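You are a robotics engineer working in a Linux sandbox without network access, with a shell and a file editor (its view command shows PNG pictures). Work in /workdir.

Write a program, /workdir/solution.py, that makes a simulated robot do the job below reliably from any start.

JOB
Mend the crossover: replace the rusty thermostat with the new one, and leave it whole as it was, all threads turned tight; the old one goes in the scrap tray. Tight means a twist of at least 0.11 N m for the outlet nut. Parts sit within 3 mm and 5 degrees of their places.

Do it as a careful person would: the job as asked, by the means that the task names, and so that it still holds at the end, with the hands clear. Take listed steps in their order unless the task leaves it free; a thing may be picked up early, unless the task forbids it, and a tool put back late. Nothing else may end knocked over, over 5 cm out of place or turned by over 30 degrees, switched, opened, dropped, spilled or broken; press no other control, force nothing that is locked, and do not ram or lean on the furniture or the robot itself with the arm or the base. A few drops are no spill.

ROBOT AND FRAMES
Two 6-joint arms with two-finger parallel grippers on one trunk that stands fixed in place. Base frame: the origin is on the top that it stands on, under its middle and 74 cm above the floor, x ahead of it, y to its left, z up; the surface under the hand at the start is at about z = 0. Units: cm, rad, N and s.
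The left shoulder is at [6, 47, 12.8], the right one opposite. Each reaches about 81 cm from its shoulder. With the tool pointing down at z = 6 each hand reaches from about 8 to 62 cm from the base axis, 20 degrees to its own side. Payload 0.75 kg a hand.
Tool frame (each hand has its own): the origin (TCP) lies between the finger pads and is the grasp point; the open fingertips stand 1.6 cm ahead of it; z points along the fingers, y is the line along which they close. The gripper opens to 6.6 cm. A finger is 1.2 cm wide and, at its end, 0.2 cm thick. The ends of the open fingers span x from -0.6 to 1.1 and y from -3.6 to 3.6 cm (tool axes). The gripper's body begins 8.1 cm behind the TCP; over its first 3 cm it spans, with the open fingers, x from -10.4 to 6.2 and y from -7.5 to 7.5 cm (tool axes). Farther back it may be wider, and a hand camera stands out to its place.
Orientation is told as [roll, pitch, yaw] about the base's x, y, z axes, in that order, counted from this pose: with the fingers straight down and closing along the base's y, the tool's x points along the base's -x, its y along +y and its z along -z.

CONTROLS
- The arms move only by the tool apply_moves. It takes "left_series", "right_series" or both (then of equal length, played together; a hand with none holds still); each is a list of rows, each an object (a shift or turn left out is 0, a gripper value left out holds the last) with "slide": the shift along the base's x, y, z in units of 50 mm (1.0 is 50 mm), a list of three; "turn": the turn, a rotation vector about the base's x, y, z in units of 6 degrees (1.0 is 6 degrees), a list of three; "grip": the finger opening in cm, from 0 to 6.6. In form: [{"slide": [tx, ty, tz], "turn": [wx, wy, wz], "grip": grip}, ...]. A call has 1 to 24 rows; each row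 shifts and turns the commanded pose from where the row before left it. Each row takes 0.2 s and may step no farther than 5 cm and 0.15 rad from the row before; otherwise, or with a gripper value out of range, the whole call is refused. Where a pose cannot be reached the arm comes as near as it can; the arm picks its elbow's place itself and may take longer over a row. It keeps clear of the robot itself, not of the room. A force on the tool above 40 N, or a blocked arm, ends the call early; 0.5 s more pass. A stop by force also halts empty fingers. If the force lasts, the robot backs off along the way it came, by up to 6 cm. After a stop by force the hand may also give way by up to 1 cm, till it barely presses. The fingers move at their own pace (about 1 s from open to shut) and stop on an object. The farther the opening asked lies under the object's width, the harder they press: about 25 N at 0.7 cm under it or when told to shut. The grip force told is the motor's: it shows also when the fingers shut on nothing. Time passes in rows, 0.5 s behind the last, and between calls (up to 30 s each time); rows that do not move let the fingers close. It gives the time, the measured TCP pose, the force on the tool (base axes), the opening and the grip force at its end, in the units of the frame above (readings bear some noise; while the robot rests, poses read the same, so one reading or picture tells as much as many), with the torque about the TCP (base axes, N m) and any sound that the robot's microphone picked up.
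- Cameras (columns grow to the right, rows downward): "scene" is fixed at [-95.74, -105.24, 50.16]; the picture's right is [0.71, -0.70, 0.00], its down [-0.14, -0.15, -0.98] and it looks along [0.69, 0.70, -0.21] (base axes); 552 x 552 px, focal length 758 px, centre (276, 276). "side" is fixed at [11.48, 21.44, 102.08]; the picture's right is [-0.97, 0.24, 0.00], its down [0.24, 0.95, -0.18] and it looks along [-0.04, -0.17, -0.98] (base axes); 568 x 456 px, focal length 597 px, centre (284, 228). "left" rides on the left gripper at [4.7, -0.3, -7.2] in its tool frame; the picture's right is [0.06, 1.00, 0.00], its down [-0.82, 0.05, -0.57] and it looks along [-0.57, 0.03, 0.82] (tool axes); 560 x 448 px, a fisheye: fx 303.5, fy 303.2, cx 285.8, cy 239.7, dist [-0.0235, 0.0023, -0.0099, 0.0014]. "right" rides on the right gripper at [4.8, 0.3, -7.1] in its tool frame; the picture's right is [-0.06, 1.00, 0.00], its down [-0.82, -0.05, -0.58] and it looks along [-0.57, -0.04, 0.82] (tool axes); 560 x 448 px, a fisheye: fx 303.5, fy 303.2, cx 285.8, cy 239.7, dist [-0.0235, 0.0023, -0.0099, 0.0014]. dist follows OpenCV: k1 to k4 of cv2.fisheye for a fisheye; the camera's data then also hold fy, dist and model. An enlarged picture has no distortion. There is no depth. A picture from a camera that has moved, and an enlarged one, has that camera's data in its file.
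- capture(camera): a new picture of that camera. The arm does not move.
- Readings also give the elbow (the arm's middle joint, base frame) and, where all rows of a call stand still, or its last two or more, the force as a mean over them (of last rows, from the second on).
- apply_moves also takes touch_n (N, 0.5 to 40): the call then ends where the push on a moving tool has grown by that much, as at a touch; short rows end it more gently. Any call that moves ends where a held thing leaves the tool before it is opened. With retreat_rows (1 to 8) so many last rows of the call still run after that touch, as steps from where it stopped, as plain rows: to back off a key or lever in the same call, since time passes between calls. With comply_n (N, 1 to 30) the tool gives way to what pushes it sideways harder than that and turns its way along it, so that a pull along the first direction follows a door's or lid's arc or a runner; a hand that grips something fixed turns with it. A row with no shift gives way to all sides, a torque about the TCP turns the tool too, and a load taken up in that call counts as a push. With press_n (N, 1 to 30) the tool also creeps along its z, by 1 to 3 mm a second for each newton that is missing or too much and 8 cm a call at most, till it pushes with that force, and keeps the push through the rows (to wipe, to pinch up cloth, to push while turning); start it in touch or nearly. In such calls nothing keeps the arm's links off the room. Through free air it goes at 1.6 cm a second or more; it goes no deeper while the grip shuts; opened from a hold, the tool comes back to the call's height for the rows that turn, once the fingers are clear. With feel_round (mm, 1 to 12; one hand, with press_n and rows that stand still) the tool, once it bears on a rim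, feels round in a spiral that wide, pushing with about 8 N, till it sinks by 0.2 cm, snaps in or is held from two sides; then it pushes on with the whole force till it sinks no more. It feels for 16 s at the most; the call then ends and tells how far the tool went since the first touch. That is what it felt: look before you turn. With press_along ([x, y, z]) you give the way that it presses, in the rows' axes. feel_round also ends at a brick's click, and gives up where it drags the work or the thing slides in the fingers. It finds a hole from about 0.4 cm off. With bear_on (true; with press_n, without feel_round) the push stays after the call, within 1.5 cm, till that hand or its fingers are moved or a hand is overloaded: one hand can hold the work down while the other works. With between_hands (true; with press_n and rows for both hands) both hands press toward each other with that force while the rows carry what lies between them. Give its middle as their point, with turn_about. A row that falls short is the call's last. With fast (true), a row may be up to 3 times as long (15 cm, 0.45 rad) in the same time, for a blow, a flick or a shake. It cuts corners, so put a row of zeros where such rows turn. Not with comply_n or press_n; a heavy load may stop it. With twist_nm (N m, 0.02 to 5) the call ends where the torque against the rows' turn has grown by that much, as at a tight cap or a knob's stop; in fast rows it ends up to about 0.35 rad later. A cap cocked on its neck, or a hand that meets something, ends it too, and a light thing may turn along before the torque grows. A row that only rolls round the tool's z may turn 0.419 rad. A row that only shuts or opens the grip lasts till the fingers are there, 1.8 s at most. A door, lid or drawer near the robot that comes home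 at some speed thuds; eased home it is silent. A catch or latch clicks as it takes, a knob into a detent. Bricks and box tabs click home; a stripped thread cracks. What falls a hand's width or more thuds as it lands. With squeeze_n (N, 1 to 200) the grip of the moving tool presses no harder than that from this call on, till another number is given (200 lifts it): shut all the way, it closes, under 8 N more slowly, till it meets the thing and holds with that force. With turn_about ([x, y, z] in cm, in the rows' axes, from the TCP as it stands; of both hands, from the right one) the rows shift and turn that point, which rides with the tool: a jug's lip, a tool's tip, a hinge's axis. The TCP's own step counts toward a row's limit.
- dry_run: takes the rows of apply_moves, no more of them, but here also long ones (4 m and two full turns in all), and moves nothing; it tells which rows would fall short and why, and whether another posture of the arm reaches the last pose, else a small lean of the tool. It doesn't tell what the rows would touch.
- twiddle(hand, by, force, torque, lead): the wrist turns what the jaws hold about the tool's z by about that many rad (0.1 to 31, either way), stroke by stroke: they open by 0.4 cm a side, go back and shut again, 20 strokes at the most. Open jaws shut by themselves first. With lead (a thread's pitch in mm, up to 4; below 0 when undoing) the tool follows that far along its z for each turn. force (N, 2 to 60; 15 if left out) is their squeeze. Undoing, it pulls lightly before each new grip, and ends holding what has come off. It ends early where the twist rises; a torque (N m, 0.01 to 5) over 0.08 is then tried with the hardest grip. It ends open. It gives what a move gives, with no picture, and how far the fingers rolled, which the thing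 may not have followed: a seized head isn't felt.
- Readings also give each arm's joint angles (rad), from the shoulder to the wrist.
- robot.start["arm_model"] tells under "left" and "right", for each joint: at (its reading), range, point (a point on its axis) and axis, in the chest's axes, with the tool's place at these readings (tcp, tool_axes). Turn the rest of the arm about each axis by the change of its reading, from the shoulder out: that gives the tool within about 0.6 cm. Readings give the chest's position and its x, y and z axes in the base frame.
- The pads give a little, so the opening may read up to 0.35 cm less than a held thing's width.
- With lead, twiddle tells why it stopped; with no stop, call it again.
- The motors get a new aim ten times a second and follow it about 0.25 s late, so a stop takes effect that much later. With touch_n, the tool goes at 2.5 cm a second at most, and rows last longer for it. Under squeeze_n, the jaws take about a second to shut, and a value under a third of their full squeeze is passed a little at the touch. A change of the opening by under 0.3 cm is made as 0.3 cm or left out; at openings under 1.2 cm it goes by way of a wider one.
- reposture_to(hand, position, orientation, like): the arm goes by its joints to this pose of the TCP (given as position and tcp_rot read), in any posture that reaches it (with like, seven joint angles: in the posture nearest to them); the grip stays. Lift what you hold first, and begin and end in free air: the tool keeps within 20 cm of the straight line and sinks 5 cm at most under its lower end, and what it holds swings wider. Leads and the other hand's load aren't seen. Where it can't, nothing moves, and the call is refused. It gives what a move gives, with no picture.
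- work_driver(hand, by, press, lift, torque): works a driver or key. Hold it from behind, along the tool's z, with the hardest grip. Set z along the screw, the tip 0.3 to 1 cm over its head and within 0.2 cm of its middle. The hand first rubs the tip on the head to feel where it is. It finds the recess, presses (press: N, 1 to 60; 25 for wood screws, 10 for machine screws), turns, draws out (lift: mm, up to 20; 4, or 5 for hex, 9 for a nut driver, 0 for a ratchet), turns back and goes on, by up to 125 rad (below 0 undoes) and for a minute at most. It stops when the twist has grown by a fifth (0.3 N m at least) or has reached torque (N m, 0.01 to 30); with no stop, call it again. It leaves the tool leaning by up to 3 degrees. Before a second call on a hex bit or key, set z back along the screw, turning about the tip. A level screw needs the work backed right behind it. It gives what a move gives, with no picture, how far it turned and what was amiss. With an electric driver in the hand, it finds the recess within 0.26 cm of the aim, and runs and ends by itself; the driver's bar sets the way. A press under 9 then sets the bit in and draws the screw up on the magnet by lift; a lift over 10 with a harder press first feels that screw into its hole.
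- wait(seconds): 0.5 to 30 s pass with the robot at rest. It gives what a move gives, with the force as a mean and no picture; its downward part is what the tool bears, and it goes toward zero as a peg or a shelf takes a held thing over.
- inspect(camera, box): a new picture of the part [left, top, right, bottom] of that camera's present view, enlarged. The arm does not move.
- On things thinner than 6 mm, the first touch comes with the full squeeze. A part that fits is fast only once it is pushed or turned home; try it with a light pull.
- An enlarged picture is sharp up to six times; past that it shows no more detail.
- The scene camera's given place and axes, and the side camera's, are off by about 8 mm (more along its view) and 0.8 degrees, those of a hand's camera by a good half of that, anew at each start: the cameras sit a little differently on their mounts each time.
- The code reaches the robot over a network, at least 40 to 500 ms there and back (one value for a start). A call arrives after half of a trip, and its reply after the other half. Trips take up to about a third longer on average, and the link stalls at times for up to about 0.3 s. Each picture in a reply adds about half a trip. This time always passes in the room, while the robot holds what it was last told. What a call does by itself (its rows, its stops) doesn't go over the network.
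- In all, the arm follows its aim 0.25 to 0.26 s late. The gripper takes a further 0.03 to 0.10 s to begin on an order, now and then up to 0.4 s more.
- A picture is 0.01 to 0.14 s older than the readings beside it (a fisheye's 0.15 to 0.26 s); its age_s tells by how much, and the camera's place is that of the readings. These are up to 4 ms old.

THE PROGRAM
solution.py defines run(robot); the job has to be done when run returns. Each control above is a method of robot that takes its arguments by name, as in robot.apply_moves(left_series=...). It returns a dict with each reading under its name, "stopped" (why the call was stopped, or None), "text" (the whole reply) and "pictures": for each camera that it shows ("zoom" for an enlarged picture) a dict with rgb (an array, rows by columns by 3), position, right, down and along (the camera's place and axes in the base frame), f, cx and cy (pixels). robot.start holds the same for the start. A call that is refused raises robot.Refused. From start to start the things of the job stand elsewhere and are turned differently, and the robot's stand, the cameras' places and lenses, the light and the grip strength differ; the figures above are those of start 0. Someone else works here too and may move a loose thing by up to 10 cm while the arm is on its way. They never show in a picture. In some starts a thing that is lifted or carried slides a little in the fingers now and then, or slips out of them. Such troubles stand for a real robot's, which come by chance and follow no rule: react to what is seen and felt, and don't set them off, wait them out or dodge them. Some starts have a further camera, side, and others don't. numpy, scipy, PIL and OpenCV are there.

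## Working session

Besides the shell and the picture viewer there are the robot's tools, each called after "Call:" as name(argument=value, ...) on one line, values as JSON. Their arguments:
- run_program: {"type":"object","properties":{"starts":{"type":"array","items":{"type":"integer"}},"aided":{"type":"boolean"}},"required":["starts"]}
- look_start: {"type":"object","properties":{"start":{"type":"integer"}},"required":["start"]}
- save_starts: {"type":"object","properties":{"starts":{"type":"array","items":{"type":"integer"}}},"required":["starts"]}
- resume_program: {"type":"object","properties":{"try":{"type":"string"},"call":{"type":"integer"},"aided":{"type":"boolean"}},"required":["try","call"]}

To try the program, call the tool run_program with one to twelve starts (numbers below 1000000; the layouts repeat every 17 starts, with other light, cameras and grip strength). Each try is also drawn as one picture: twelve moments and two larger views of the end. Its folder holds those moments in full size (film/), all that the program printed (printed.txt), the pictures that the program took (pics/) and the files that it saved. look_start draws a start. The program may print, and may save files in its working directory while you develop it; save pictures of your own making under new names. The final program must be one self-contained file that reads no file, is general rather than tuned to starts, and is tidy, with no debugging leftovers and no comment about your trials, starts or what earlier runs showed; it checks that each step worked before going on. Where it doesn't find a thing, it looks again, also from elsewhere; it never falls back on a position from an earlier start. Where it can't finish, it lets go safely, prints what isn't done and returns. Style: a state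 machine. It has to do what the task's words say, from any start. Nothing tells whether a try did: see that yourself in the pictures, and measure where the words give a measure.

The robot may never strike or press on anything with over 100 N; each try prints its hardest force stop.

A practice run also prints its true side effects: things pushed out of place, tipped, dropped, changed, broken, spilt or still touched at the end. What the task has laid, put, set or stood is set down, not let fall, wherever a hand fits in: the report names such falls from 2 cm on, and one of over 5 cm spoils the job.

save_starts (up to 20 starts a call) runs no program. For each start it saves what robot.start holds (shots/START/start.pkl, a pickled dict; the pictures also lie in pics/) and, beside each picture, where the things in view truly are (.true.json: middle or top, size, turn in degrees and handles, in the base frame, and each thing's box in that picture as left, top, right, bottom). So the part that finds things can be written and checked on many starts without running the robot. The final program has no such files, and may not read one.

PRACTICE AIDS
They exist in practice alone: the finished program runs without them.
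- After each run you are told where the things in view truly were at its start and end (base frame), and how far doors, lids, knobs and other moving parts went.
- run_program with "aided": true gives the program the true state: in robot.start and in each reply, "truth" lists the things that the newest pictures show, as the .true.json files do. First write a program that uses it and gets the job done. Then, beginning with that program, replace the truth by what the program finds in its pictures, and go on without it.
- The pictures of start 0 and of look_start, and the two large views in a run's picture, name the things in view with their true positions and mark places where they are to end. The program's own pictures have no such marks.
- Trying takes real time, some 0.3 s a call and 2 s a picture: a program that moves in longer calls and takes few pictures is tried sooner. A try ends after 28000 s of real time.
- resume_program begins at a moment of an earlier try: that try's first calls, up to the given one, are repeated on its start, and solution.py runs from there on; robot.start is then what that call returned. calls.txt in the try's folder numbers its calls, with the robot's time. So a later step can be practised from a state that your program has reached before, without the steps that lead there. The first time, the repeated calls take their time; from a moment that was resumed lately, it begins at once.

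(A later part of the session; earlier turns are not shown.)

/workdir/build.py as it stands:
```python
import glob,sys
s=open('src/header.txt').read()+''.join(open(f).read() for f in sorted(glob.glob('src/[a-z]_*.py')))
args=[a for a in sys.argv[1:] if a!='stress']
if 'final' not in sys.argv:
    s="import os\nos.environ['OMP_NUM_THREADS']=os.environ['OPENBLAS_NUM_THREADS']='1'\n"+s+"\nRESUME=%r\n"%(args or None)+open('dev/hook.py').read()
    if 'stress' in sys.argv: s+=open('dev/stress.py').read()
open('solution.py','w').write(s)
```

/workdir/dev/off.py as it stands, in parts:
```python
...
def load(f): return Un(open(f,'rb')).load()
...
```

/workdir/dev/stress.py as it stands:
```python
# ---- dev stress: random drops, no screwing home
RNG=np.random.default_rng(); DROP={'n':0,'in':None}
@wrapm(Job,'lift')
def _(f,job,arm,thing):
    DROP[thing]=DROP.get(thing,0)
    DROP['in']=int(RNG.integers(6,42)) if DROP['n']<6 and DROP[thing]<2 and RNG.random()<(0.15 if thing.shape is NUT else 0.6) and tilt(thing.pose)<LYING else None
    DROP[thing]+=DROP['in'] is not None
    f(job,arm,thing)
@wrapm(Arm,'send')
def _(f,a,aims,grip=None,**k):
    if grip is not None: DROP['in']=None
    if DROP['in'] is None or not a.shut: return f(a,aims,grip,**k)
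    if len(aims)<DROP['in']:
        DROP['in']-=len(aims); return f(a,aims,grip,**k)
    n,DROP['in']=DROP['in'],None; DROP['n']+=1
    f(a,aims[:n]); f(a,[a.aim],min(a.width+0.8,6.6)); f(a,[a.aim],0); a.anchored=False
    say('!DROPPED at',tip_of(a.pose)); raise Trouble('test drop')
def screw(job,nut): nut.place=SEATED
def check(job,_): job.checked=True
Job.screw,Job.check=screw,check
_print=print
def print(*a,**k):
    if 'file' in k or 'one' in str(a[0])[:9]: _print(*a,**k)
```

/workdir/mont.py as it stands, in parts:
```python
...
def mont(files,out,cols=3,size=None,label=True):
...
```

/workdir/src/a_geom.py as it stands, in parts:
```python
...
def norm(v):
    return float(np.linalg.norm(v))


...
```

View /workdir/runs/053_start400/film.png

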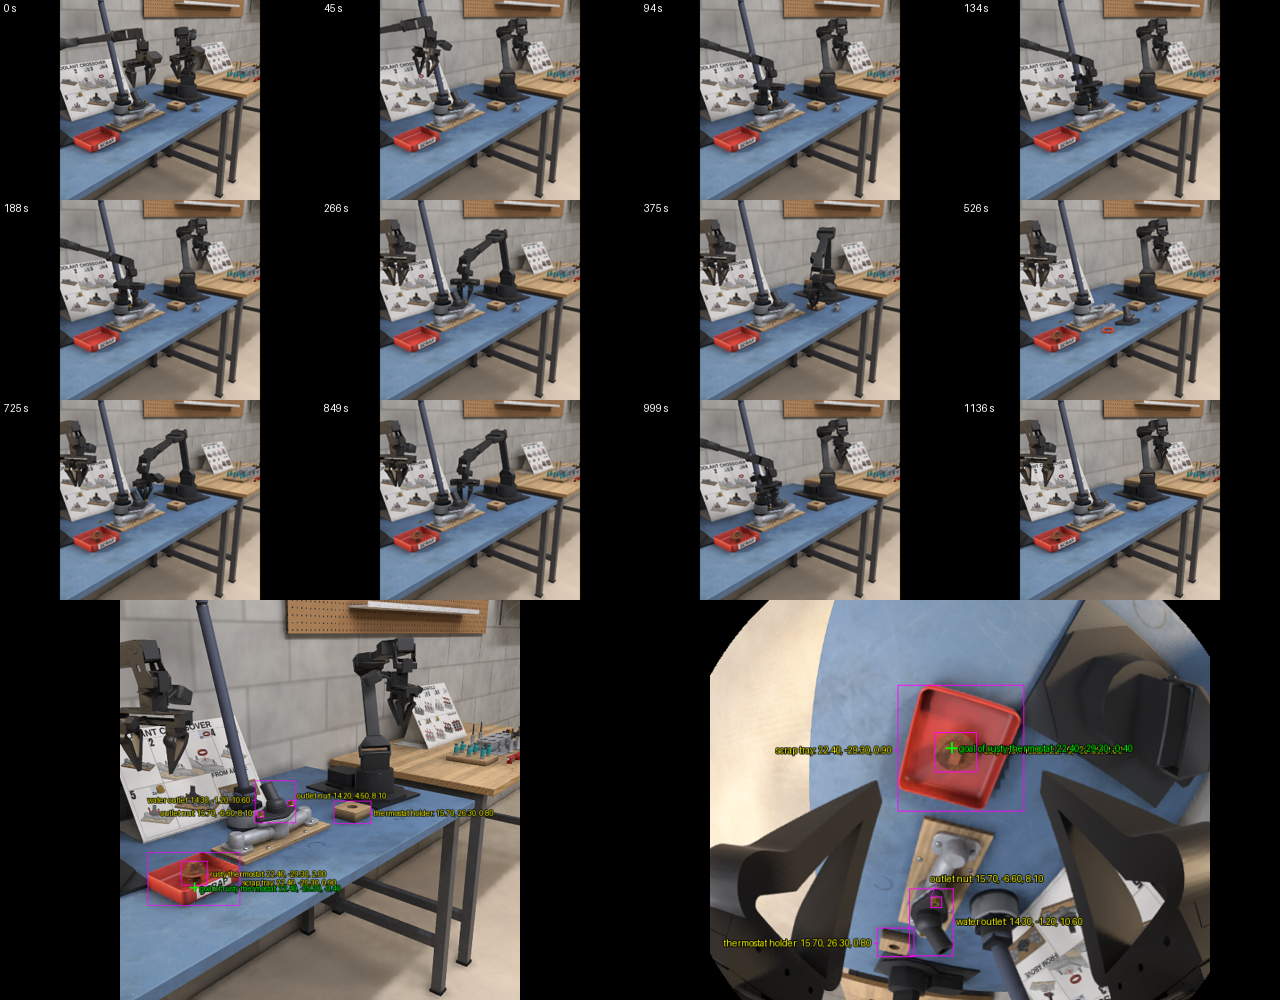

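```bash
cd /workdir && cat src/d_arm.py
```

```text
# ---------------------------------------------------------------- one arm and its camera

JOINTS = [0, 1, 3, 4, 5, 6]
DOWN = np.diag([-1.0, 1.0, -1.0])
TIP = pose((0, 0, TIP_Z))
OPEN = 6.6


class Trouble(Exception):
    """A step did not work; the state machine looks again and decides how to go on."""


def hand_at(tip, yaw, pitch=0.0):
    """The tool pose whose axis passes the fingertips at tip; its camera looks along yaw, and down by pitch more."""
    return pose(tip, rot(Z * yaw) @ rot(Y * pitch) @ DOWN) @ inv(TIP)


def fingers(width):
    return [(FINGERS[side], pose((0, side * width / 2, 0))) for side in (-1, 1)]


def tip_of(T):
    return apply(T, TIP[:3, 3])


def told_pose(picture):
    axes = np.c_[picture["right"], picture["down"], picture["along"]]
    return pose(picture["position"], Rotation.from_matrix(axes).as_matrix())


class Arm:
    """Moves a hand in the work frame.

    The joints read wrongly by degrees and stick by friction. A Kalman filter, fed by sights of the crossover,
    learns where the hand truly is; its state is the work's place (6), the joints' offsets (6), their sag (6)
    and what their coarse readings leave out (6). Each joint's aim is led by its friction.
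    """

    def __init__(self, robot, name):
        self.robot, self.name = robot, name
        self.side = 1 if name == "left" else -1
        model = robot.start["arm_model"][name]
        chest = pose(robot.start["chest position"], np.array(robot.start["chest axes"]).T)
        self.zero, self.limits = np.array(model["at"])[JOINTS], np.array(model["range"])[JOINTS]
        self.axes = unit(np.array(model["axis"])[JOINTS] @ chest[:3, :3].T)
        self.pivots = apply(chest, np.array(model["point"])[JOINTS])
        self.flange = chest @ pose(model["tcp"], Rotation.from_matrix(np.array(model["tool_axes"]).T).as_matrix())
        self.work, self.oriented = HERE, False
        self.shut, self.idle_torques = False, [0.1]
        self.mishaps = []    # the poses that it set out for and did not get to
        self.errors = np.zeros(24)
        self.doubt = np.diag(np.r_[2, 2, 0.6, 0.003, 0.003, 0.06, 0.02, 0.02, 0.03, 0.04, 0.05, 0.06,
                                   [0.02] * 6, [5e-4] * 6] ** 2)
        self.note(robot.start)
        self.aim, self.anchored, self.rows = self.q, False, 0
        self.told_mount = inv(self.chain(self.q)[0]) @ told_pose(robot.start["pictures"][name])
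        self.mount, self.mount_fits, self.casts = self.told_mount, [], []

    def note(self, reply):
        """Takes in a reply's readings. A joint that has moved is known a little less well than before."""
        q = np.array(reply[self.name + "_joint angles"])[JOINTS]
        moved = np.abs(q - getattr(self, "q", q))
        for j in np.nonzero(moved > 0.0011)[0]:
            self.errors[18 + j] = self.doubt[18 + j] = self.doubt[:, 18 + j] = 0
            self.doubt[18 + j, 18 + j] = 5e-4 ** 2
            self.doubt[6 + j, 6 + j] += 0.002 ** 2 * moved[j]
        self.q = q
        self.width, self.torque = reply[self.name + "_grip_width"], reply[self.name + "_ft_torque"][2]

    # ---- kinematics

    def chain(self, q):
        """The tool's pose in the base frame and its Jacobian."""
        T, axes, pivots = np.eye(4), np.empty((6, 3)), np.empty((6, 3))
        for j, R in enumerate(rot(self.axes * (q - self.zero)[:, None])):
            axes[j], pivots[j] = T[:3, :3] @ self.axes[j], apply(T, self.pivots[j])
            T = T @ pose(self.pivots[j] - R @ self.pivots[j], R)
        T = T @ self.flange
        return T, np.r_[np.cross(axes, T[:3, 3] - pivots).T, axes.T]

    def true(self, q):
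        """The tool's true pose in the work frame at these readings, its Jacobian, and the joints' loads."""
        T, J = self.chain(q)
        load = -(J[2] + np.cross(J[3:].T, T[:3, :3] @ [-1, 0, -11])[:, 2]) / 40
        T, J = self.chain(q + self.errors[6:12] + self.errors[12:18] * load + self.errors[18:])
        base = self.base
        return base @ T, np.r_[base[:3, :3] @ J[:3], base[:3, :3] @ J[3:]], load

    @property
    def base(self):
        """The base frame in the work frame."""
        return nudged(HERE, self.errors[:6]) @ inv(self.work)

    @property
    def pose(self):
        return self.true(self.q)[0]

    def levers(self, point):
        """How a point that rides on the tool moves with each joint."""
        T, J, _ = self.true(self.q)
        return J[:3] + np.cross(J[3:].T, T[:3, :3] @ point).T

    def station(self, x, y, z, yaw, pitch):
        """A pose given for the left hand in the base frame."""
        return self.base @ hand_at((x, self.side * y, z), self.side * yaw * DEG, pitch * DEG)

    def allows(self, q):
        low, high = self.limits.T
        return (q > low + [0.05, 0.05, 0.3, 0.05, 0.05, 0.03]).all() and (q < high - 0.03).all()

    def solve(self, target, q=None):
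        """The readings at which the tool is truly at target, or None."""
        if q is None:
            aim = inv(self.base) @ target
            swing = -self.side * np.arctan2(aim[1, 3] - self.pivots[0, 1], aim[0, 3] - self.pivots[0, 0])
            q = np.array([swing, 0, 1.5, 0, 1.6, wrap(swing + self.side * heading(aim[:3, :3] @ DOWN))])
        for _ in range(40):
            T, J, _ = self.true(q)
            miss = between(T, target)
            if norm(miss * [1, 1, 1, 20, 20, 20]) < 2e-3:
                return q if self.allows(q) else None
            step = np.linalg.solve(J.T @ J + 1e-6 * np.eye(6), J.T @ miss)
            q = q + step * min(1, 0.4 / np.abs(step).max())
        return None

    # ---- moving

    def band(self, q):
        """How far each joint's aim leads its reading while that falls (first row) or rises (second row)."""
        reach = norm((self.chain(q)[0][:3, 3] - self.pivots[0])[:2])
        return DEG * np.array([[-0.28, -0.049 * reach, -1.0, -0.16, -0.29, -0.3],
                               [0.15, 0.8 - 0.018 * reach, 0.03, 0.2, 0.2, 0.25]])

    def anchor(self):
        """Gives the arm a known command: the pose at which it stands. Steps counted from there drift in time.

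        Close to the robot's own body that is refused; an arm that was stopped there has to back out first.
        """
        aim = self.q + self.band(self.q).mean(0)
        T = self.chain(aim)[0]
        angles = Rotation.from_matrix(T[:3, :3] @ DOWN).as_euler("xyz")
        try:
            self.note(self.robot.reposture_to(hand=self.name, position=T[:3, 3].tolist(), orientation=angles.tolist(),
                                              like=np.insert(aim, 2, 0).tolist()))
            self.aim, self.anchored, self.rows = aim, True, 0
        except self.robot.Refused:
            if not self.anchored:
                out = unit(Z - T[:3, 2] + unit(T[:3, 3] * [1, 1, 0]) / 2)
                self.note(self.robot.apply_moves(**{self.name + "_series": [{"slide": (0.6 * out).tolist()}]}))
                raise Trouble("the %s hand was too close to the robot's body" % self.name)

    def send(self, aims, grip=None, **options):
        """Plays joint aims, one for each row."""
        poses = [self.chain(q)[0] for q in [self.aim] + aims]
        steps = [between(a, b) for a, b in zip(poses, poses[1:])]
        rows = [{"slide": (s[:3] / 5).round(5).tolist(), "turn": (s[3:] / (6 * DEG)).round(5).tolist()} for s in steps]
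        if grip is not None:
            rows[0]["grip"] = float(grip)
        for first in range(0, len(rows), 24):
            reply = self.robot.apply_moves(**{self.name + "_series": rows[first:first + 24]}, **options)
            self.note(reply)
            behind = np.abs(aims[:first + 24][-1] - self.q - self.band(self.q).mean(0)).max()
            if reply["stopped"] or "out of reach" in reply["text"] or behind > 5 * DEG:
                self.aim, self.anchored = self.q, False
                self.mishaps.append(self.true(aims[-1])[0])
                raise Trouble(reply["stopped"] or "the %s arm fell short" % self.name)
        self.aim, self.rows = aims[-1], self.rows + len(rows)

    def follow(self, path, pace=1.0):
        """Takes the joints through the readings in path, taking up their slack first and easing them at the end."""
        if self.rows > 40:
            self.anchor()
        aims, here, way = [self.aim], self.q, np.zeros(6)

        def aim_at(q, way):
            low, high = self.band(q)
            aim = q + low + (high - low) * (way + 1) / 2
            turn, step = np.abs(aim - aims[-1]), between(self.chain(aims[-1])[0], self.chain(aim)[0])
            rows = max(norm(step[:3]) / (2.6 * pace), turn[:3].max() / 0.075, norm(step[3:]) / 0.14, 1)
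            aims.extend(np.linspace(aims[-1], aim, int(np.ceil(rows)) + 1)[1:])

        for q in path:
            moves = np.abs(q - here) > 0.0012
            new_way = np.where(moves, np.sign(q - here), way)
            if (new_way != way)[1:3].any():
                aim_at(here, new_way)
            here, way = np.where(moves, q, here), new_way
            aim_at(here, way)
        aim_at(here, way)
        aim_at(here, 0)
        self.send(aims[1:])

    def shift(self, joints, axes, point, goal):
        """Takes a point that rides on the tool to goal along these axes, by these joints alone."""
        lever, turn = self.levers(point), np.zeros(6)
        miss = goal - apply(self.pose, point)
        turn[joints] = np.linalg.lstsq(lever[np.ix_(axes, joints)], miss[axes], rcond=0.05)[0]
        low, high = self.band(self.q)
        start = np.where(np.abs(turn) > 0.0012, self.q + np.where(turn > 0, high, low), self.aim)
        end = np.where(np.abs(turn) > 0.0012, self.q + turn + (low + high) / 2, self.aim)
        rows = int(np.ceil(norm(lever @ turn) / 0.15)) + 1
        self.send(list(np.linspace(start, start + turn, rows)) + [start + turn] * 2 + [end])

    def align(self, point, goal, tolerance=0.05):
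        """Brings a point on the tool to where it would sink right onto goal, by the wrist's fine steps."""
        way = self.levers(point)[:, 1]
        goal = goal + way * (apply(self.pose, point) - goal)[2] / way[2]
        miss, urge = 0 * Z, 0
        for attempt in range(8):
            before, miss = miss, (goal - apply(self.pose, point)) * [1, 1, 0]
            if norm(miss) < tolerance + 0.008 * attempt:
                break
            urge = urge + 0.6 if norm(miss - before) < 0.4 * norm(miss) else 0
            self.shift([3 if abs(np.sin(self.q[4])) > 0.5 else 0, 4], [0, 1], point, goal + urge * miss)

    def sink(self, depth):
        """A short way down, or up, with the shoulder alone, which leaves the hand's aim as it is."""
        self.shift([1], [2], TIP[:3, 3], tip_of(self.pose) - depth * Z)

    def touch_down(self, steps):
        """Sinks in so many short steps at the most, till the hand, or what it holds, bears on something."""
        for _ in range(steps):
            height = tip_of(self.pose)[2]
            self.sink(0.45)
            if height - tip_of(self.pose)[2] < 0.22:
                break

    def bear_down(self, depth):
        """Sinks onto something that lies about so deep. A jolt at the touch may stop it; it then bears on anew."""
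        try:
            self.sink(depth)
            self.touch_down(2)
        except Trouble:
            self.rest()
            self.anchor()
            self.sink(0.4)

    def wiggle(self, radius, depth):
        """Circles with the wrist, widening and narrowing again, while the shoulder bears down as for so much depth."""
        lever, middle = self.levers(TIP[:3, 3]), self.aim.copy()
        middle[1] = self.q[1] + self.band(self.q)[1, 1] - depth / lever[2, 1]
        aims = np.tile(middle, (24, 1))
        k = np.arange(24)
        loop = radius * np.interp(k, [0, 4, 15, 22], [0.3, 1, 1, 0]) * [np.cos(k * 0.8), np.sin(k * 0.8)]
        aims[:, 3:5] += np.linalg.solve(lever[:2, 3:5], loop).T
        self.send(list(aims))

    def ease(self):
        """Stops pushing: every joint's aim goes to the middle of its slack."""
        self.send([self.q + self.band(self.q).mean(0)])

    def roll(self, angle):
        """Turns the hand about its own axis, to the left as seen from above."""
        turn = np.eye(6)[5] * self.side * angle
        self.send(list(np.linspace(self.aim, self.aim + turn, int(np.ceil(abs(angle) / 0.4)) + 1)[1:]))

    def twist(self, angle):
        """A small, exact roll."""
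        self.follow([self.q + np.eye(6)[5] * self.side * angle])

    def move(self, target, pace=1.0):
        """A straight line to the target."""
        path, q, here = [], self.q, self.pose
        step = between(here, target)
        count = int(np.ceil(max(norm(step[:3]) / (2.3 * pace), norm(step[3:]) / 0.125, 1e-6)))
        for k in range(1, count + 1):
            q = self.solve(nudged(here, step * k / count), q)
            if q is None:
                raise Trouble("a pose is out of the %s arm's reach" % self.name)
            path.append(q)
        self.follow(path, pace)

    def settle(self, target):
        """A short, slow move that ends with the fingertips right at their place."""
        self.move(target, pace=0.4)
        stuck = 0.0
        for _ in range(3):
            above = (tip_of(self.pose) - tip_of(target))[2]
            if abs(above) > 0.17:
                self.sink(above + stuck * np.sign(above))
                stuck = 0.15 if (tip_of(self.pose) - tip_of(target))[2] / above > 0.6 else 0.0
        self.align(TIP[:3, 3], tip_of(target), 0.09)

    def column(self, q, height):
        """The readings on the way up from q till the tips are at that height: straight, or else with a swing."""
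        path = [q]
        rise = height - tip_of(self.true(q)[0])[2]
        count = int(np.ceil(rise / 2.3)) if rise > 0.3 else 0
        for _ in range(count):
            T, J, _ = self.true(path[-1])
            q = self.solve(raised(T, rise / count), path[-1])
            straight = q is not None and np.abs(q - path[-1]).max() < 0.3
            path.append(q if straight else path[-1] + np.eye(6)[1] * rise / count / J[2, 1])
        return path

    def grip(self, width, force=200):
        if self.shut or abs(width - self.width) > 0.25:
            self.shut |= width == 0
            self.send([self.aim], grip=width, squeeze_n=force)
            self.shut = width == 0

    def rest(self):
        self.note(self.robot.wait(seconds=0.5))

    # ---- seeing

    def look(self):
        """A picture from the hand's camera, once the arm has come to rest."""
        for _ in range(4):
            time.sleep(0.3)
            picture = self.robot.capture(camera=self.name)["pictures"][self.name]
            if norm((told_pose(picture) - self.chain(self.q)[0] @ self.told_mount)[:3, 3]) < 0.16:
                break
            self.rest()
        black = np.vstack([apply(T, shape[0].core(0.5, 0.7)) for shape, T, _ in self.blockers()])
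        view = View(picture, black, self.casts)
        self.casts = view.casts
        return view

    def blockers(self):
        return [(shape, inv(self.mount) @ at, 0.06) for shape, at in fingers(self.width)]

    def shot(self, view):
        return Shot(view, self.pose @ self.mount, self.blockers())

    def find_mount(self, view):
        """Where the camera sits, from the way it sees the hand's own fingers. Returns whether that is settled."""
        scale = np.array([0.45, 0.45, 0.9, 0.005, 0.005, 0.005])
        sight = Sight(view, fingers(self.width), lambda x: inv(self.told_mount @ nudged(HERE, scale * x)))
        for _ in range(8):
            fit = Fit([sight], 6, len(self.mount_fits)).seek().polish()
            self.mount_fits.append((fit.match, inv(sight.place(fit.x))))
        match, self.mount = max(self.mount_fits, key=lambda fit: fit[0])
        return match > (0.92 if len(self.mount_fits) < 30 else 0.75)

    def orient(self, view, others):
        """Looks for the crossover, with its outlet on, anywhere on the bench, and takes it as the work frame."""
        if not self.find_mount(view):
            return
        shot = self.shot(view)
        for guesses in Chart([shot], [], (20, 0), 40, 1).places(WHOLE, [spin(k * 10 * DEG) for k in range(36)], 3):
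            guesses = guesses[:12] + [T @ pose(2 * Y) @ spin(np.pi) for T in guesses[:12]]
            fits = [measure(WHOLE, T, [1.5, 1.5, 1, 0.05, 0.05, 0.08], [shot], seeds=1) for T in guesses]
            fit = max(fits, key=Fit.worth)
            if fit.match > 0.68 and fit.length > 700:
                self.work = pose(fit.pose[:3, 3] * [1, 1, 0]) @ spin(heading(fit.pose))
                self.oriented = self.locate(view, [(WHOLE, HERE)], others)
                if self.oriented:
                    return
                self.work = HERE

    def locate(self, view, parts, others):
        """Fits the crossover and what sits on it to a view. Returns whether it was seen."""
        T, J, load = self.true(self.q)
        shift = np.eye(6)
        shift[:3, 3:] = np.cross(np.eye(3), T[:3, 3] - self.errors[:3]).T
        H = np.c_[shift, J, J * load, J]
        expected = H @ self.doubt @ H.T
        root = np.linalg.cholesky(expected + np.diag(np.repeat([0.15, 0.008], 3) ** 2))
        sight = Sight(view, parts, lambda x: inv(nudged(T, root @ x) @ self.mount), self.shot(view).blockers(others))
        for seed in range(3):
            fit = Fit([sight], 6, seed).seek().polish()
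            if fit.match > 0.62 or fit.length < 300:
                break
        if fit.match <= 0.62 or fit.length < 300:
            return False
        noise = root @ fit.spread @ root.T + np.diag(np.repeat([0.01, 0.0008], 3) ** 2)
        gain = self.doubt @ H.T @ np.linalg.inv(expected + noise)
        self.errors = self.errors + gain @ (root @ fit.x)
        self.doubt = self.doubt - gain @ H @ self.doubt
        return True
```

```bash
cd /workdir && cp solution.py /workdir/dev/final_053.py && cat > solution.py <<'EOF'
import numpy as np
from scipy.spatial.transform import Rotation
def run(robot):
    r=robot.start
    hand=min(('left','right'),key=lambda h:r[h+'_position'][2])
    def show(tag,r):
        c=robot.capture(camera=hand)
        p=np.array(r[hand+'_position'])
        n=min([t for t in c.get('truth',[]) if t['name']=='outlet nut'],key=lambda t:np.linalg.norm(np.array(t['centre'])-p),default=None)
        print(tag,'q %.1f'%np.degrees(r[hand+'_joint angles'][6]),'tq',r[hand+'_ft_torque'][2],'w',r[hand+'_grip_width'],'nut',n and (n['yaw'],n['foot_top_z']))
    show('start',r)
    for a in [3]*14+[-3]*18:
        R=Rotation.from_euler('xyz',r[hand+'_tcp_rot']).as_matrix()
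        r=robot.apply_moves(**{hand+'_series':[{'turn':(R[:,2]*a/6).tolist()}]})
        show(a,r)
EOF
```

```text
(no output)
```

Call:
resume_program(try="053_start400", call=611, aided=true)

```text
start 400: the program ran to its end; ended at 1135 s after 65 calls; force stops 0; side effects: ts nut is still touched; picture: runs/054_start400/film.png
truly, at the start (base frame, cm): new thermostat middle [26.4, 31.9, 1.6], turned -158.0 degrees; water outlet middle [14.4, -1.1, 10.6], turned 98.0 degrees; outlet nut middle [15.7, -6.6, 8.1], turned 98.0 degrees; outlet nut middle [14.2, 4.5, 8.1], turned 98.0 degrees; scrap top [22.4, -29.3, -0.4], turned 98.0 degrees; scrap tray middle [22.4, -29.3, 0.9], turned 98.0 degrees; thermostat holder middle [15.7, 26.3, 0.8], turned 98.0 degrees
truly, at the end (base frame, cm): new thermostat middle [15.0, -1.1, 5.8], turned -83.0 degrees; water outlet middle [14.3, -1.2, 10.6], turned 98.0 degrees; outlet nut middle [15.7, -6.6, 8.1], turned 132.0 degrees; outlet nut middle [14.2, 4.5, 8.1], turned -47.0 degrees; rusty thermostat middle [22.4, -29.3, 2.0], turned 97.0 degrees; scrap top [22.4, -29.3, -0.4], turned 98.0 degrees; scrap tray middle [22.4, -29.3, 0.9], turned 98.0 degrees; thermostat holder middle [15.7, 26.3, 0.8], turned 98.0 degrees; thermostat leaflet middle [-17.2, -6.9, 12.5], turned 93.0 degrees
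start q -91.1 tq 0.02 w 1.2 nut (135.0, [7.5, 8.6])
3 q -93.1 tq -0.2 w 1.2 nut (137.0, [7.5, 8.6])
3 q -96.1 tq -0.15 w 1.2 nut (140.0, [7.5, 8.6])
3 q -99.9 tq -0.07 w 1.2 nut (144.0, [7.5, 8.6])
3 q -102.8 tq -0.06 w 1.2 nut (147.0, [7.5, 8.6])
3 q -106.0 tq -0.01 w 1.2 nut (150.0, [7.5, 8.6])
3 q -108.9 tq -0.04 w 1.2 nut (153.0, [7.5, 8.6])
3 q -111.9 tq -0.1 w 1.2 nut (156.0, [7.5, 8.6])
3 q -115.0 tq -0.03 w 1.2 nut (159.0, [7.5, 8.6])
3 q -118.2 tq -0.04 w 1.2 nut (162.0, [7.5, 8.6])
3 q -121.4 tq 0.0 w 1.2 nut (165.0, [7.5, 8.6])
3 q -124.0 tq -0.08 w 1.2 nut (168.0, [7.5, 8.6])
3 q -127.3 tq -0.05 w 1.2 nut (171.0, [7.5, 8.6])
3 q -130.5 tq -0.05 w 1.2 nut (174.0, [7.5, 8.6])
3 q -133.5 tq -0.01 w 1.2 nut (177.0, [7.5, 8.6])
-3 q -131.2 tq 0.05 w 1.2 nut (175.0, [7.5, 8.6])
-3 q -128.2 tq 0.08 w 1.2 nut (172.0, [7.5, 8.6])
-3 q -125.3 tq 0.06 w 1.2 nut (169.0, [7.5, 8.6])
-3 q -121.7 tq 0.03 w 1.2 nut (165.0, [7.5, 8.6])
-3 q -118.6 tq 0.0 w 1.2 nut (162.0, [7.5, 8.6])
-3 q -115.8 tq -0.01 w 1.2 nut (160.0, [7.5, 8.6])
-3 q -112.7 tq 0.06 w 1.2 nut (157.0, [7.5, 8.6])
-3 q -109.7 tq 0.04 w 1.2 nut (154.0, [7.5, 8.6])
-3 q -106.5 tq 0.03 w 1.2 nut (151.0, [7.5, 8.6])
-3 q -103.2 tq -0.07 w 1.2 nut (147.0, [7.5, 8.6])
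-3 q -101.1 tq 0.11 w 1.2 nut (145.0, [7.5, 8.6])
-3 q -97.6 tq 0.13 w 1.2 nut (142.0, [7.5, 8.6])
-3 q -95.0 tq 0.22 w 1.2 nut (140.0, [7.5, 8.6])
-3 q -92.6 tq 0.25 w 1.2 nut (138.0, [7.5, 8.6])
-3 q -89.2 tq 0.28 w 1.2 nut (136.0, [7.5, 8.6])
-3 q -86.5 tq 0.34 w 1.22 nut (135.0, [7.5, 8.6])
-3 q -83.5 tq 0.3 w 1.23 nut (133.0, [7.5, 8.6])
-3 q -80.2 tq 0.35 w 1.25 nut (132.0, [7.5, 8.6])
```

```bash
cd /workdir && python3 build.py final && cmp solution.py dev/final_053.py && echo same
```

```text
same
```

Call:
run_program(starts=[406,407,408,409,410,411])

```text
start 406: the program ran to its end; ended at 1451 s after 663 calls; force stops 0; side effects: none; picture: runs/055_start406/film.png
truly, at the start (base frame, cm): new thermostat middle [25.2, -21.7, 2.1], turned -10.0 degrees; water outlet middle [17.6, -3.8, 11.1], turned -86.0 degrees; outlet nut middle [16.6, 1.8, 8.6], turned -86.0 degrees; outlet nut middle [17.4, -9.4, 8.6], turned -86.0 degrees; scrap top [11.4, 24.9, 0.1], turned -86.0 degrees; thermostat leaflet middle [45.2, -5.2, 13.0], turned -78.0 degrees; thermostat holder middle [14.4, -31.1, 1.3], turned -86.0 degrees; scrap tray middle [11.4, 24.9, 1.4], turned -86.0 degrees
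truly, at the end (base frame, cm): new thermostat middle [17.0, -3.8, 6.3], turned 94.0 degrees; water outlet middle [17.6, -3.7, 11.1], turned -86.0 degrees; outlet nut middle [16.6, 1.8, 8.6], turned -157.0 degrees; outlet nut middle [17.4, -9.4, 8.6], turned 148.0 degrees; rusty thermostat middle [11.5, 24.8, 2.5], turned -84.0 degrees; scrap top [11.5, 24.8, 0.1], turned -86.0 degrees; thermostat holder middle [14.4, -31.1, 1.3], turned -86.0 degrees; scrap tray middle [11.5, 24.8, 1.4], turned -86.0 degrees; thermostat leaflet middle [45.2, -5.2, 13.0], turned -78.0 degrees
Done: the new thermostat is in, both nuts are tight, the old one is in the tray.

start 407: the program ran to its end; ended at 1326 s after 699 calls; force stops 1, the hardest at 40 N; side effects: none; picture: runs/055_start407/film.png
truly, at the start (base frame, cm): new thermostat middle [18.0, 27.7, 1.7], turned -87.0 degrees; water outlet middle [12.5, -0.6, 10.8], turned 99.0 degrees; outlet nut middle [14.0, -6.0, 8.3], turned 99.0 degrees; outlet nut middle [12.2, 5.0, 8.3], turned 99.0 degrees; scrap top [21.1, -28.6, -0.1], turned 99.0 degrees; thermostat holder middle [22.4, 20.5, 1.1], turned 136.0 degrees; scrap tray middle [21.1, -28.6, 1.2], turned 99.0 degrees
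truly, at the end (base frame, cm): new thermostat middle [13.1, -0.5, 6.1], turned 98.0 degrees; water outlet middle [12.5, -0.7, 10.8], turned 99.0 degrees; outlet nut middle [14.0, -6.0, 8.3], turned -152.0 degrees; outlet nut middle [12.2, 5.0, 8.3], turned 87.0 degrees; rusty thermostat middle [21.2, -28.6, 2.3], turned 100.0 degrees; scrap top [21.1, -28.6, -0.1], turned 99.0 degrees; scrap tray middle [21.1, -28.6, 1.2], turned 99.0 degrees; thermostat holder middle [22.4, 20.5, 1.1], turned 136.0 degrees
Done: the new thermostat is in, both nuts are tight, the old one is in the tray.

start 408: the program ran to its end; ended at 1179 s after 626 calls; force stops 0; side effects: none; picture: runs/055_start408/film.png
truly, at the start (base frame, cm): new thermostat middle [5.1, -14.9, 2.4], turned 15.0 degrees; water outlet middle [20.5, -2.5, 11.3], turned -92.0 degrees; outlet nut middle [20.1, 3.1, 8.8], turned -92.0 degrees; outlet nut middle [19.7, -8.1, 8.8], turned -92.0 degrees; scrap top [17.5, 26.6, 0.4], turned -92.0 degrees; thermostat leaflet middle [47.2, -6.9, 13.2], turned -102.0 degrees; thermostat holder middle [14.4, -29.3, 1.6], turned -92.0 degrees; scrap tray middle [17.5, 26.6, 1.7], turned -92.0 degrees
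truly, at the end (base frame, cm): new thermostat middle [20.0, -2.5, 6.6], turned 87.0 degrees; water outlet middle [20.5, -2.6, 11.3], turned -92.0 degrees; outlet nut middle [20.1, 3.1, 8.8], turned 16.0 degrees; outlet nut middle [19.7, -8.1, 8.8], turned -42.0 degrees; rusty thermostat middle [17.6, 26.6, 2.8], turned -90.0 degrees; scrap top [17.5, 26.6, 0.4], turned -92.0 degrees; thermostat holder middle [14.4, -29.3, 1.6], turned -92.0 degrees; scrap tray middle [17.5, 26.6, 1.7], turned -92.0 degrees; thermostat leaflet middle [47.2, -6.9, 13.2], turned -102.0 degrees
Done: the new thermostat is in, both nuts are tight, the old one is in the tray.

start 409: the program ran to its end; ended at 1367 s after 639 calls; force stops 0; side effects: none; picture: runs/055_start409/film.png
truly, at the start (base frame, cm): new thermostat middle [25.1, -34.3, 2.1], turned 67.0 degrees; water outlet middle [15.8, -4.6, 11.1], turned -92.0 degrees; outlet nut middle [15.4, 1.0, 8.6], turned -92.0 degrees; outlet nut middle [15.1, -10.2, 8.6], turned -92.0 degrees; scrap top [12.6, 24.5, 0.1], turned -92.0 degrees; thermostat leaflet middle [36.1, -4.0, 13.0], turned -91.0 degrees; thermostat holder middle [10.0, -31.4, 1.3], turned -92.0 degrees; scrap tray middle [12.6, 24.5, 1.4], turned -92.0 degrees
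truly, at the end (base frame, cm): new thermostat middle [15.3, -4.6, 6.3], turned 88.0 degrees; water outlet middle [15.8, -4.5, 11.1], turned -92.0 degrees; outlet nut middle [15.4, 1.0, 8.6], turned -106.0 degrees; outlet nut middle [15.1, -10.2, 8.6], turned 78.0 degrees; rusty thermostat middle [12.8, 24.4, 2.5], turned -91.0 degrees; scrap top [12.6, 24.5, 0.1], turned -92.0 degrees; thermostat holder middle [10.0, -31.4, 1.3], turned -92.0 degrees; scrap tray middle [12.6, 24.5, 1.4], turned -92.0 degrees; thermostat leaflet middle [36.1, -4.0, 13.0], turned -91.0 degrees
take: the outlet nut is not where it was
Done: the new thermostat is in, both nuts are tight, the old one is in the tray.

start 410: the program ran to its end; ended at 1225 s after 628 calls; force stops 0; side effects: none; picture: runs/055_start410/film.png
truly, at the start (base frame, cm): new thermostat middle [18.8, -18.9, 1.6], turned 95.0 degrees; water outlet middle [20.2, -0.5, 10.5], turned -88.0 degrees; outlet nut middle [19.4, 5.0, 8.0], turned -88.0 degrees; outlet nut middle [19.9, -6.2, 8.0], turned -88.0 degrees; scrap top [15.1, 28.3, -0.4], turned -88.0 degrees; thermostat leaflet middle [47.6, -6.6, 12.4], turned -75.0 degrees; thermostat holder middle [16.2, -27.7, 0.8], turned -88.0 degrees; scrap tray middle [15.1, 28.3, 0.9], turned -88.0 degrees
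truly, at the end (base frame, cm): new thermostat middle [19.7, -0.5, 5.8], turned -88.0 degrees; water outlet middle [20.3, -0.5, 10.5], turned -88.0 degrees; outlet nut middle [19.4, 5.0, 8.0], turned 142.0 degrees; outlet nut middle [19.9, -6.2, 8.0], turned 142.0 degrees; rusty thermostat middle [15.1, 28.3, 2.0], turned -86.0 degrees; scrap top [15.1, 28.3, -0.4], turned -88.0 degrees; thermostat holder middle [16.2, -27.7, 0.8], turned -88.0 degrees; scrap tray middle [15.1, 28.3, 0.9], turned -88.0 degrees; thermostat leaflet middle [47.6, -6.6, 12.4], turned -75.0 degrees
Done: the new thermostat is in, both nuts are tight, the old one is in the tray.

start 411: the program ran to its end; ended at 1466 s after 711 calls; force stops 0; side effects: none; picture: runs/055_start411/film.png
truly, at the start (base frame, cm): new thermostat middle [21.1, -22.0, 1.6], turned 154.0 degrees; water outlet middle [17.1, -3.9, 10.6], turned -94.0 degrees; outlet nut middle [16.9, 1.7, 8.1], turned -94.0 degrees; outlet nut middle [16.1, -9.5, 8.1], turned -94.0 degrees; scrap top [15.1, 25.3, -0.4], turned -94.0 degrees; thermostat leaflet middle [45.3, -5.4, 12.5], turned -101.0 degrees; thermostat holder middle [10.1, -30.5, 0.8], turned -94.0 degrees; scrap tray middle [15.1, 25.3, 0.9], turned -94.0 degrees
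truly, at the end (base frame, cm): new thermostat middle [16.5, -3.9, 5.8], turned -94.0 degrees; water outlet middle [17.1, -3.9, 10.6], turned -94.0 degrees; outlet nut middle [16.9, 1.7, 8.1], turned -42.0 degrees; outlet nut middle [16.1, -9.5, 8.1], turned -105.0 degrees; rusty thermostat middle [15.2, 25.3, 2.0], turned -93.0 degrees; scrap top [15.1, 25.3, -0.4], turned -94.0 degrees; thermostat holder middle [10.1, -30.5, 0.8], turned -94.0 degrees; scrap tray middle [15.1, 25.3, 0.9], turned -94.0 degrees; thermostat leaflet middle [45.3, -5.4, 12.5], turned -101.0 degrees
take: stopped in row 8 (left hand): the held thing left the tool; the commanded pose is now the measured one
Done: the new thermostat is in, both nuts are tight, the old one is in the tray.
```

```bash
cd /workdir && ls runs/055_start411/film; ls runs/055_start411/pics | head -200 | tr '\n' ' ' | cut -c1-900; echo; cat mont.py
```

```text
00_0s.png
01_43s.png
02_106s.png
03_151s.png
04_237s.png
05_335s.png
06_511s.png
07_707s.png
08_878s.png
09_1029s.png
10_1268s.png
11_1466s.png
000_left.json 000_left.png 000_right.json 000_right.png 000_scene.json 000_scene.png 000_side.json 000_side.png 010_left.json 010_left.png 012_left.json 012_left.png 017_left.json 017_left.png 019_left.json 019_left.png 022_left.json 022_left.png 026_right.json 026_right.png 029_right.json 029_right.png 034_right.json 034_right.png 036_right.json 036_right.png 044_left.json 044_left.png 046_left.json 046_left.png 123_left.json 123_left.png 127_left.json 127_left.png 136_left.json 136_left.png 144_right.json 144_right.png 147_right.json 147_right.png 214_right.json 214_right.png 219_right.json 219_right.png 228_right.json 228_right.png 233_right.json 233_right.png 236_right.json 236_right.png 244_right.json 244_right.png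 247_right.json 247_right.png 255_right.json 255_right.png 263_left.json 263_left.png 265_left.json 265_left.png 278_right.json 278_right.png 283_right.json 283_right.png 

import sys,cv2,numpy as np,os
def mont(files,out,cols=3,size=None,label=True):
    ims=[]
    for f in files:
        im=cv2.imread(f) if isinstance(f,str) else f
        if size:
            k=size/max(im.shape[:2]); im=cv2.resize(im,None,fx=k,fy=k,interpolation=cv2.INTER_AREA if k<1 else cv2.INTER_CUBIC)
        im=np.ascontiguousarray(im)
        if label and isinstance(f,str): cv2.putText(im,os.path.basename(f)[:-4],(3,14),0,.5,(0,255,0),1)
        ims.append(im)
    H=max(i.shape[0] for i in ims);W=max(i.shape[1] for i in ims)
    rows=-(-len(ims)//cols)
    o=np.zeros((rows*H,cols*W,3),np.uint8)
    for n,i in enumerate(ims): o[n//cols*H:n//cols*H+i.shape[0],n%cols*W:n%cols*W+i.shape[1]]=i
    cv2.imwrite(out,o)
if __name__=='__main__':
    mont(sys.argv[3:],'v/m.png',int(sys.argv[1]),int(sys.argv[2]) or None)
```

```bash
cd /workdir && cat > dev/ringpics.py <<'EOF'
import sys,glob,cv2,json,numpy as np,os
sys.path.insert(0,'.')
from mont import mont
out=[]
for run in sys.argv[1:]:
    best=None
    for f in sorted(glob.glob('runs/%s/pics/*.png'%run),key=lambda f:int(os.path.basename(f).split('_')[0])):
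        if 'scene' in f or 'side' in f: continue
        z=json.load(open(f[:-3]+'json'))['position'][2]
        if not 16<z<22: continue
        im=cv2.imread(f); c=im[130:370,140:430]; h=cv2.cvtColor(c,cv2.COLOR_BGR2HSV)
        red=((h[...,0]<7)|(h[...,0]>172))&(h[...,1]>130)&(h[...,2]>70)
        if red.sum()>900: best=(f,im[100:400,130:440].copy())
    cv2.putText(best[1],run[-3:]+' '+os.path.basename(best[0])[:-4],(3,14),0,.5,(0,255,0),1); out.append(best[1])
mont(out,'v/rings.png',4)
EOF
python3 dev/ringpics.py 053_start40{0..5} 055_start{406..411}
python3 - <<'EOF'
import cv2,glob,sys
sys.path.insert(0,'.')
from mont import mont
ims=[]
for r in sorted(glob.glob('runs/053*')+glob.glob('runs/055*')):
    im=cv2.imread(sorted(glob.glob(r+'/film/*'))[-1]); im=cv2.resize(im,(330,330),interpolation=cv2.INTER_AREA); cv2.putText(im,r[-3:],(3,14),0,.5,(0,255,0),1); ims.append(im)
mont(ims,'v/ends.png',4)
EOF
```

```text
(no output)
```

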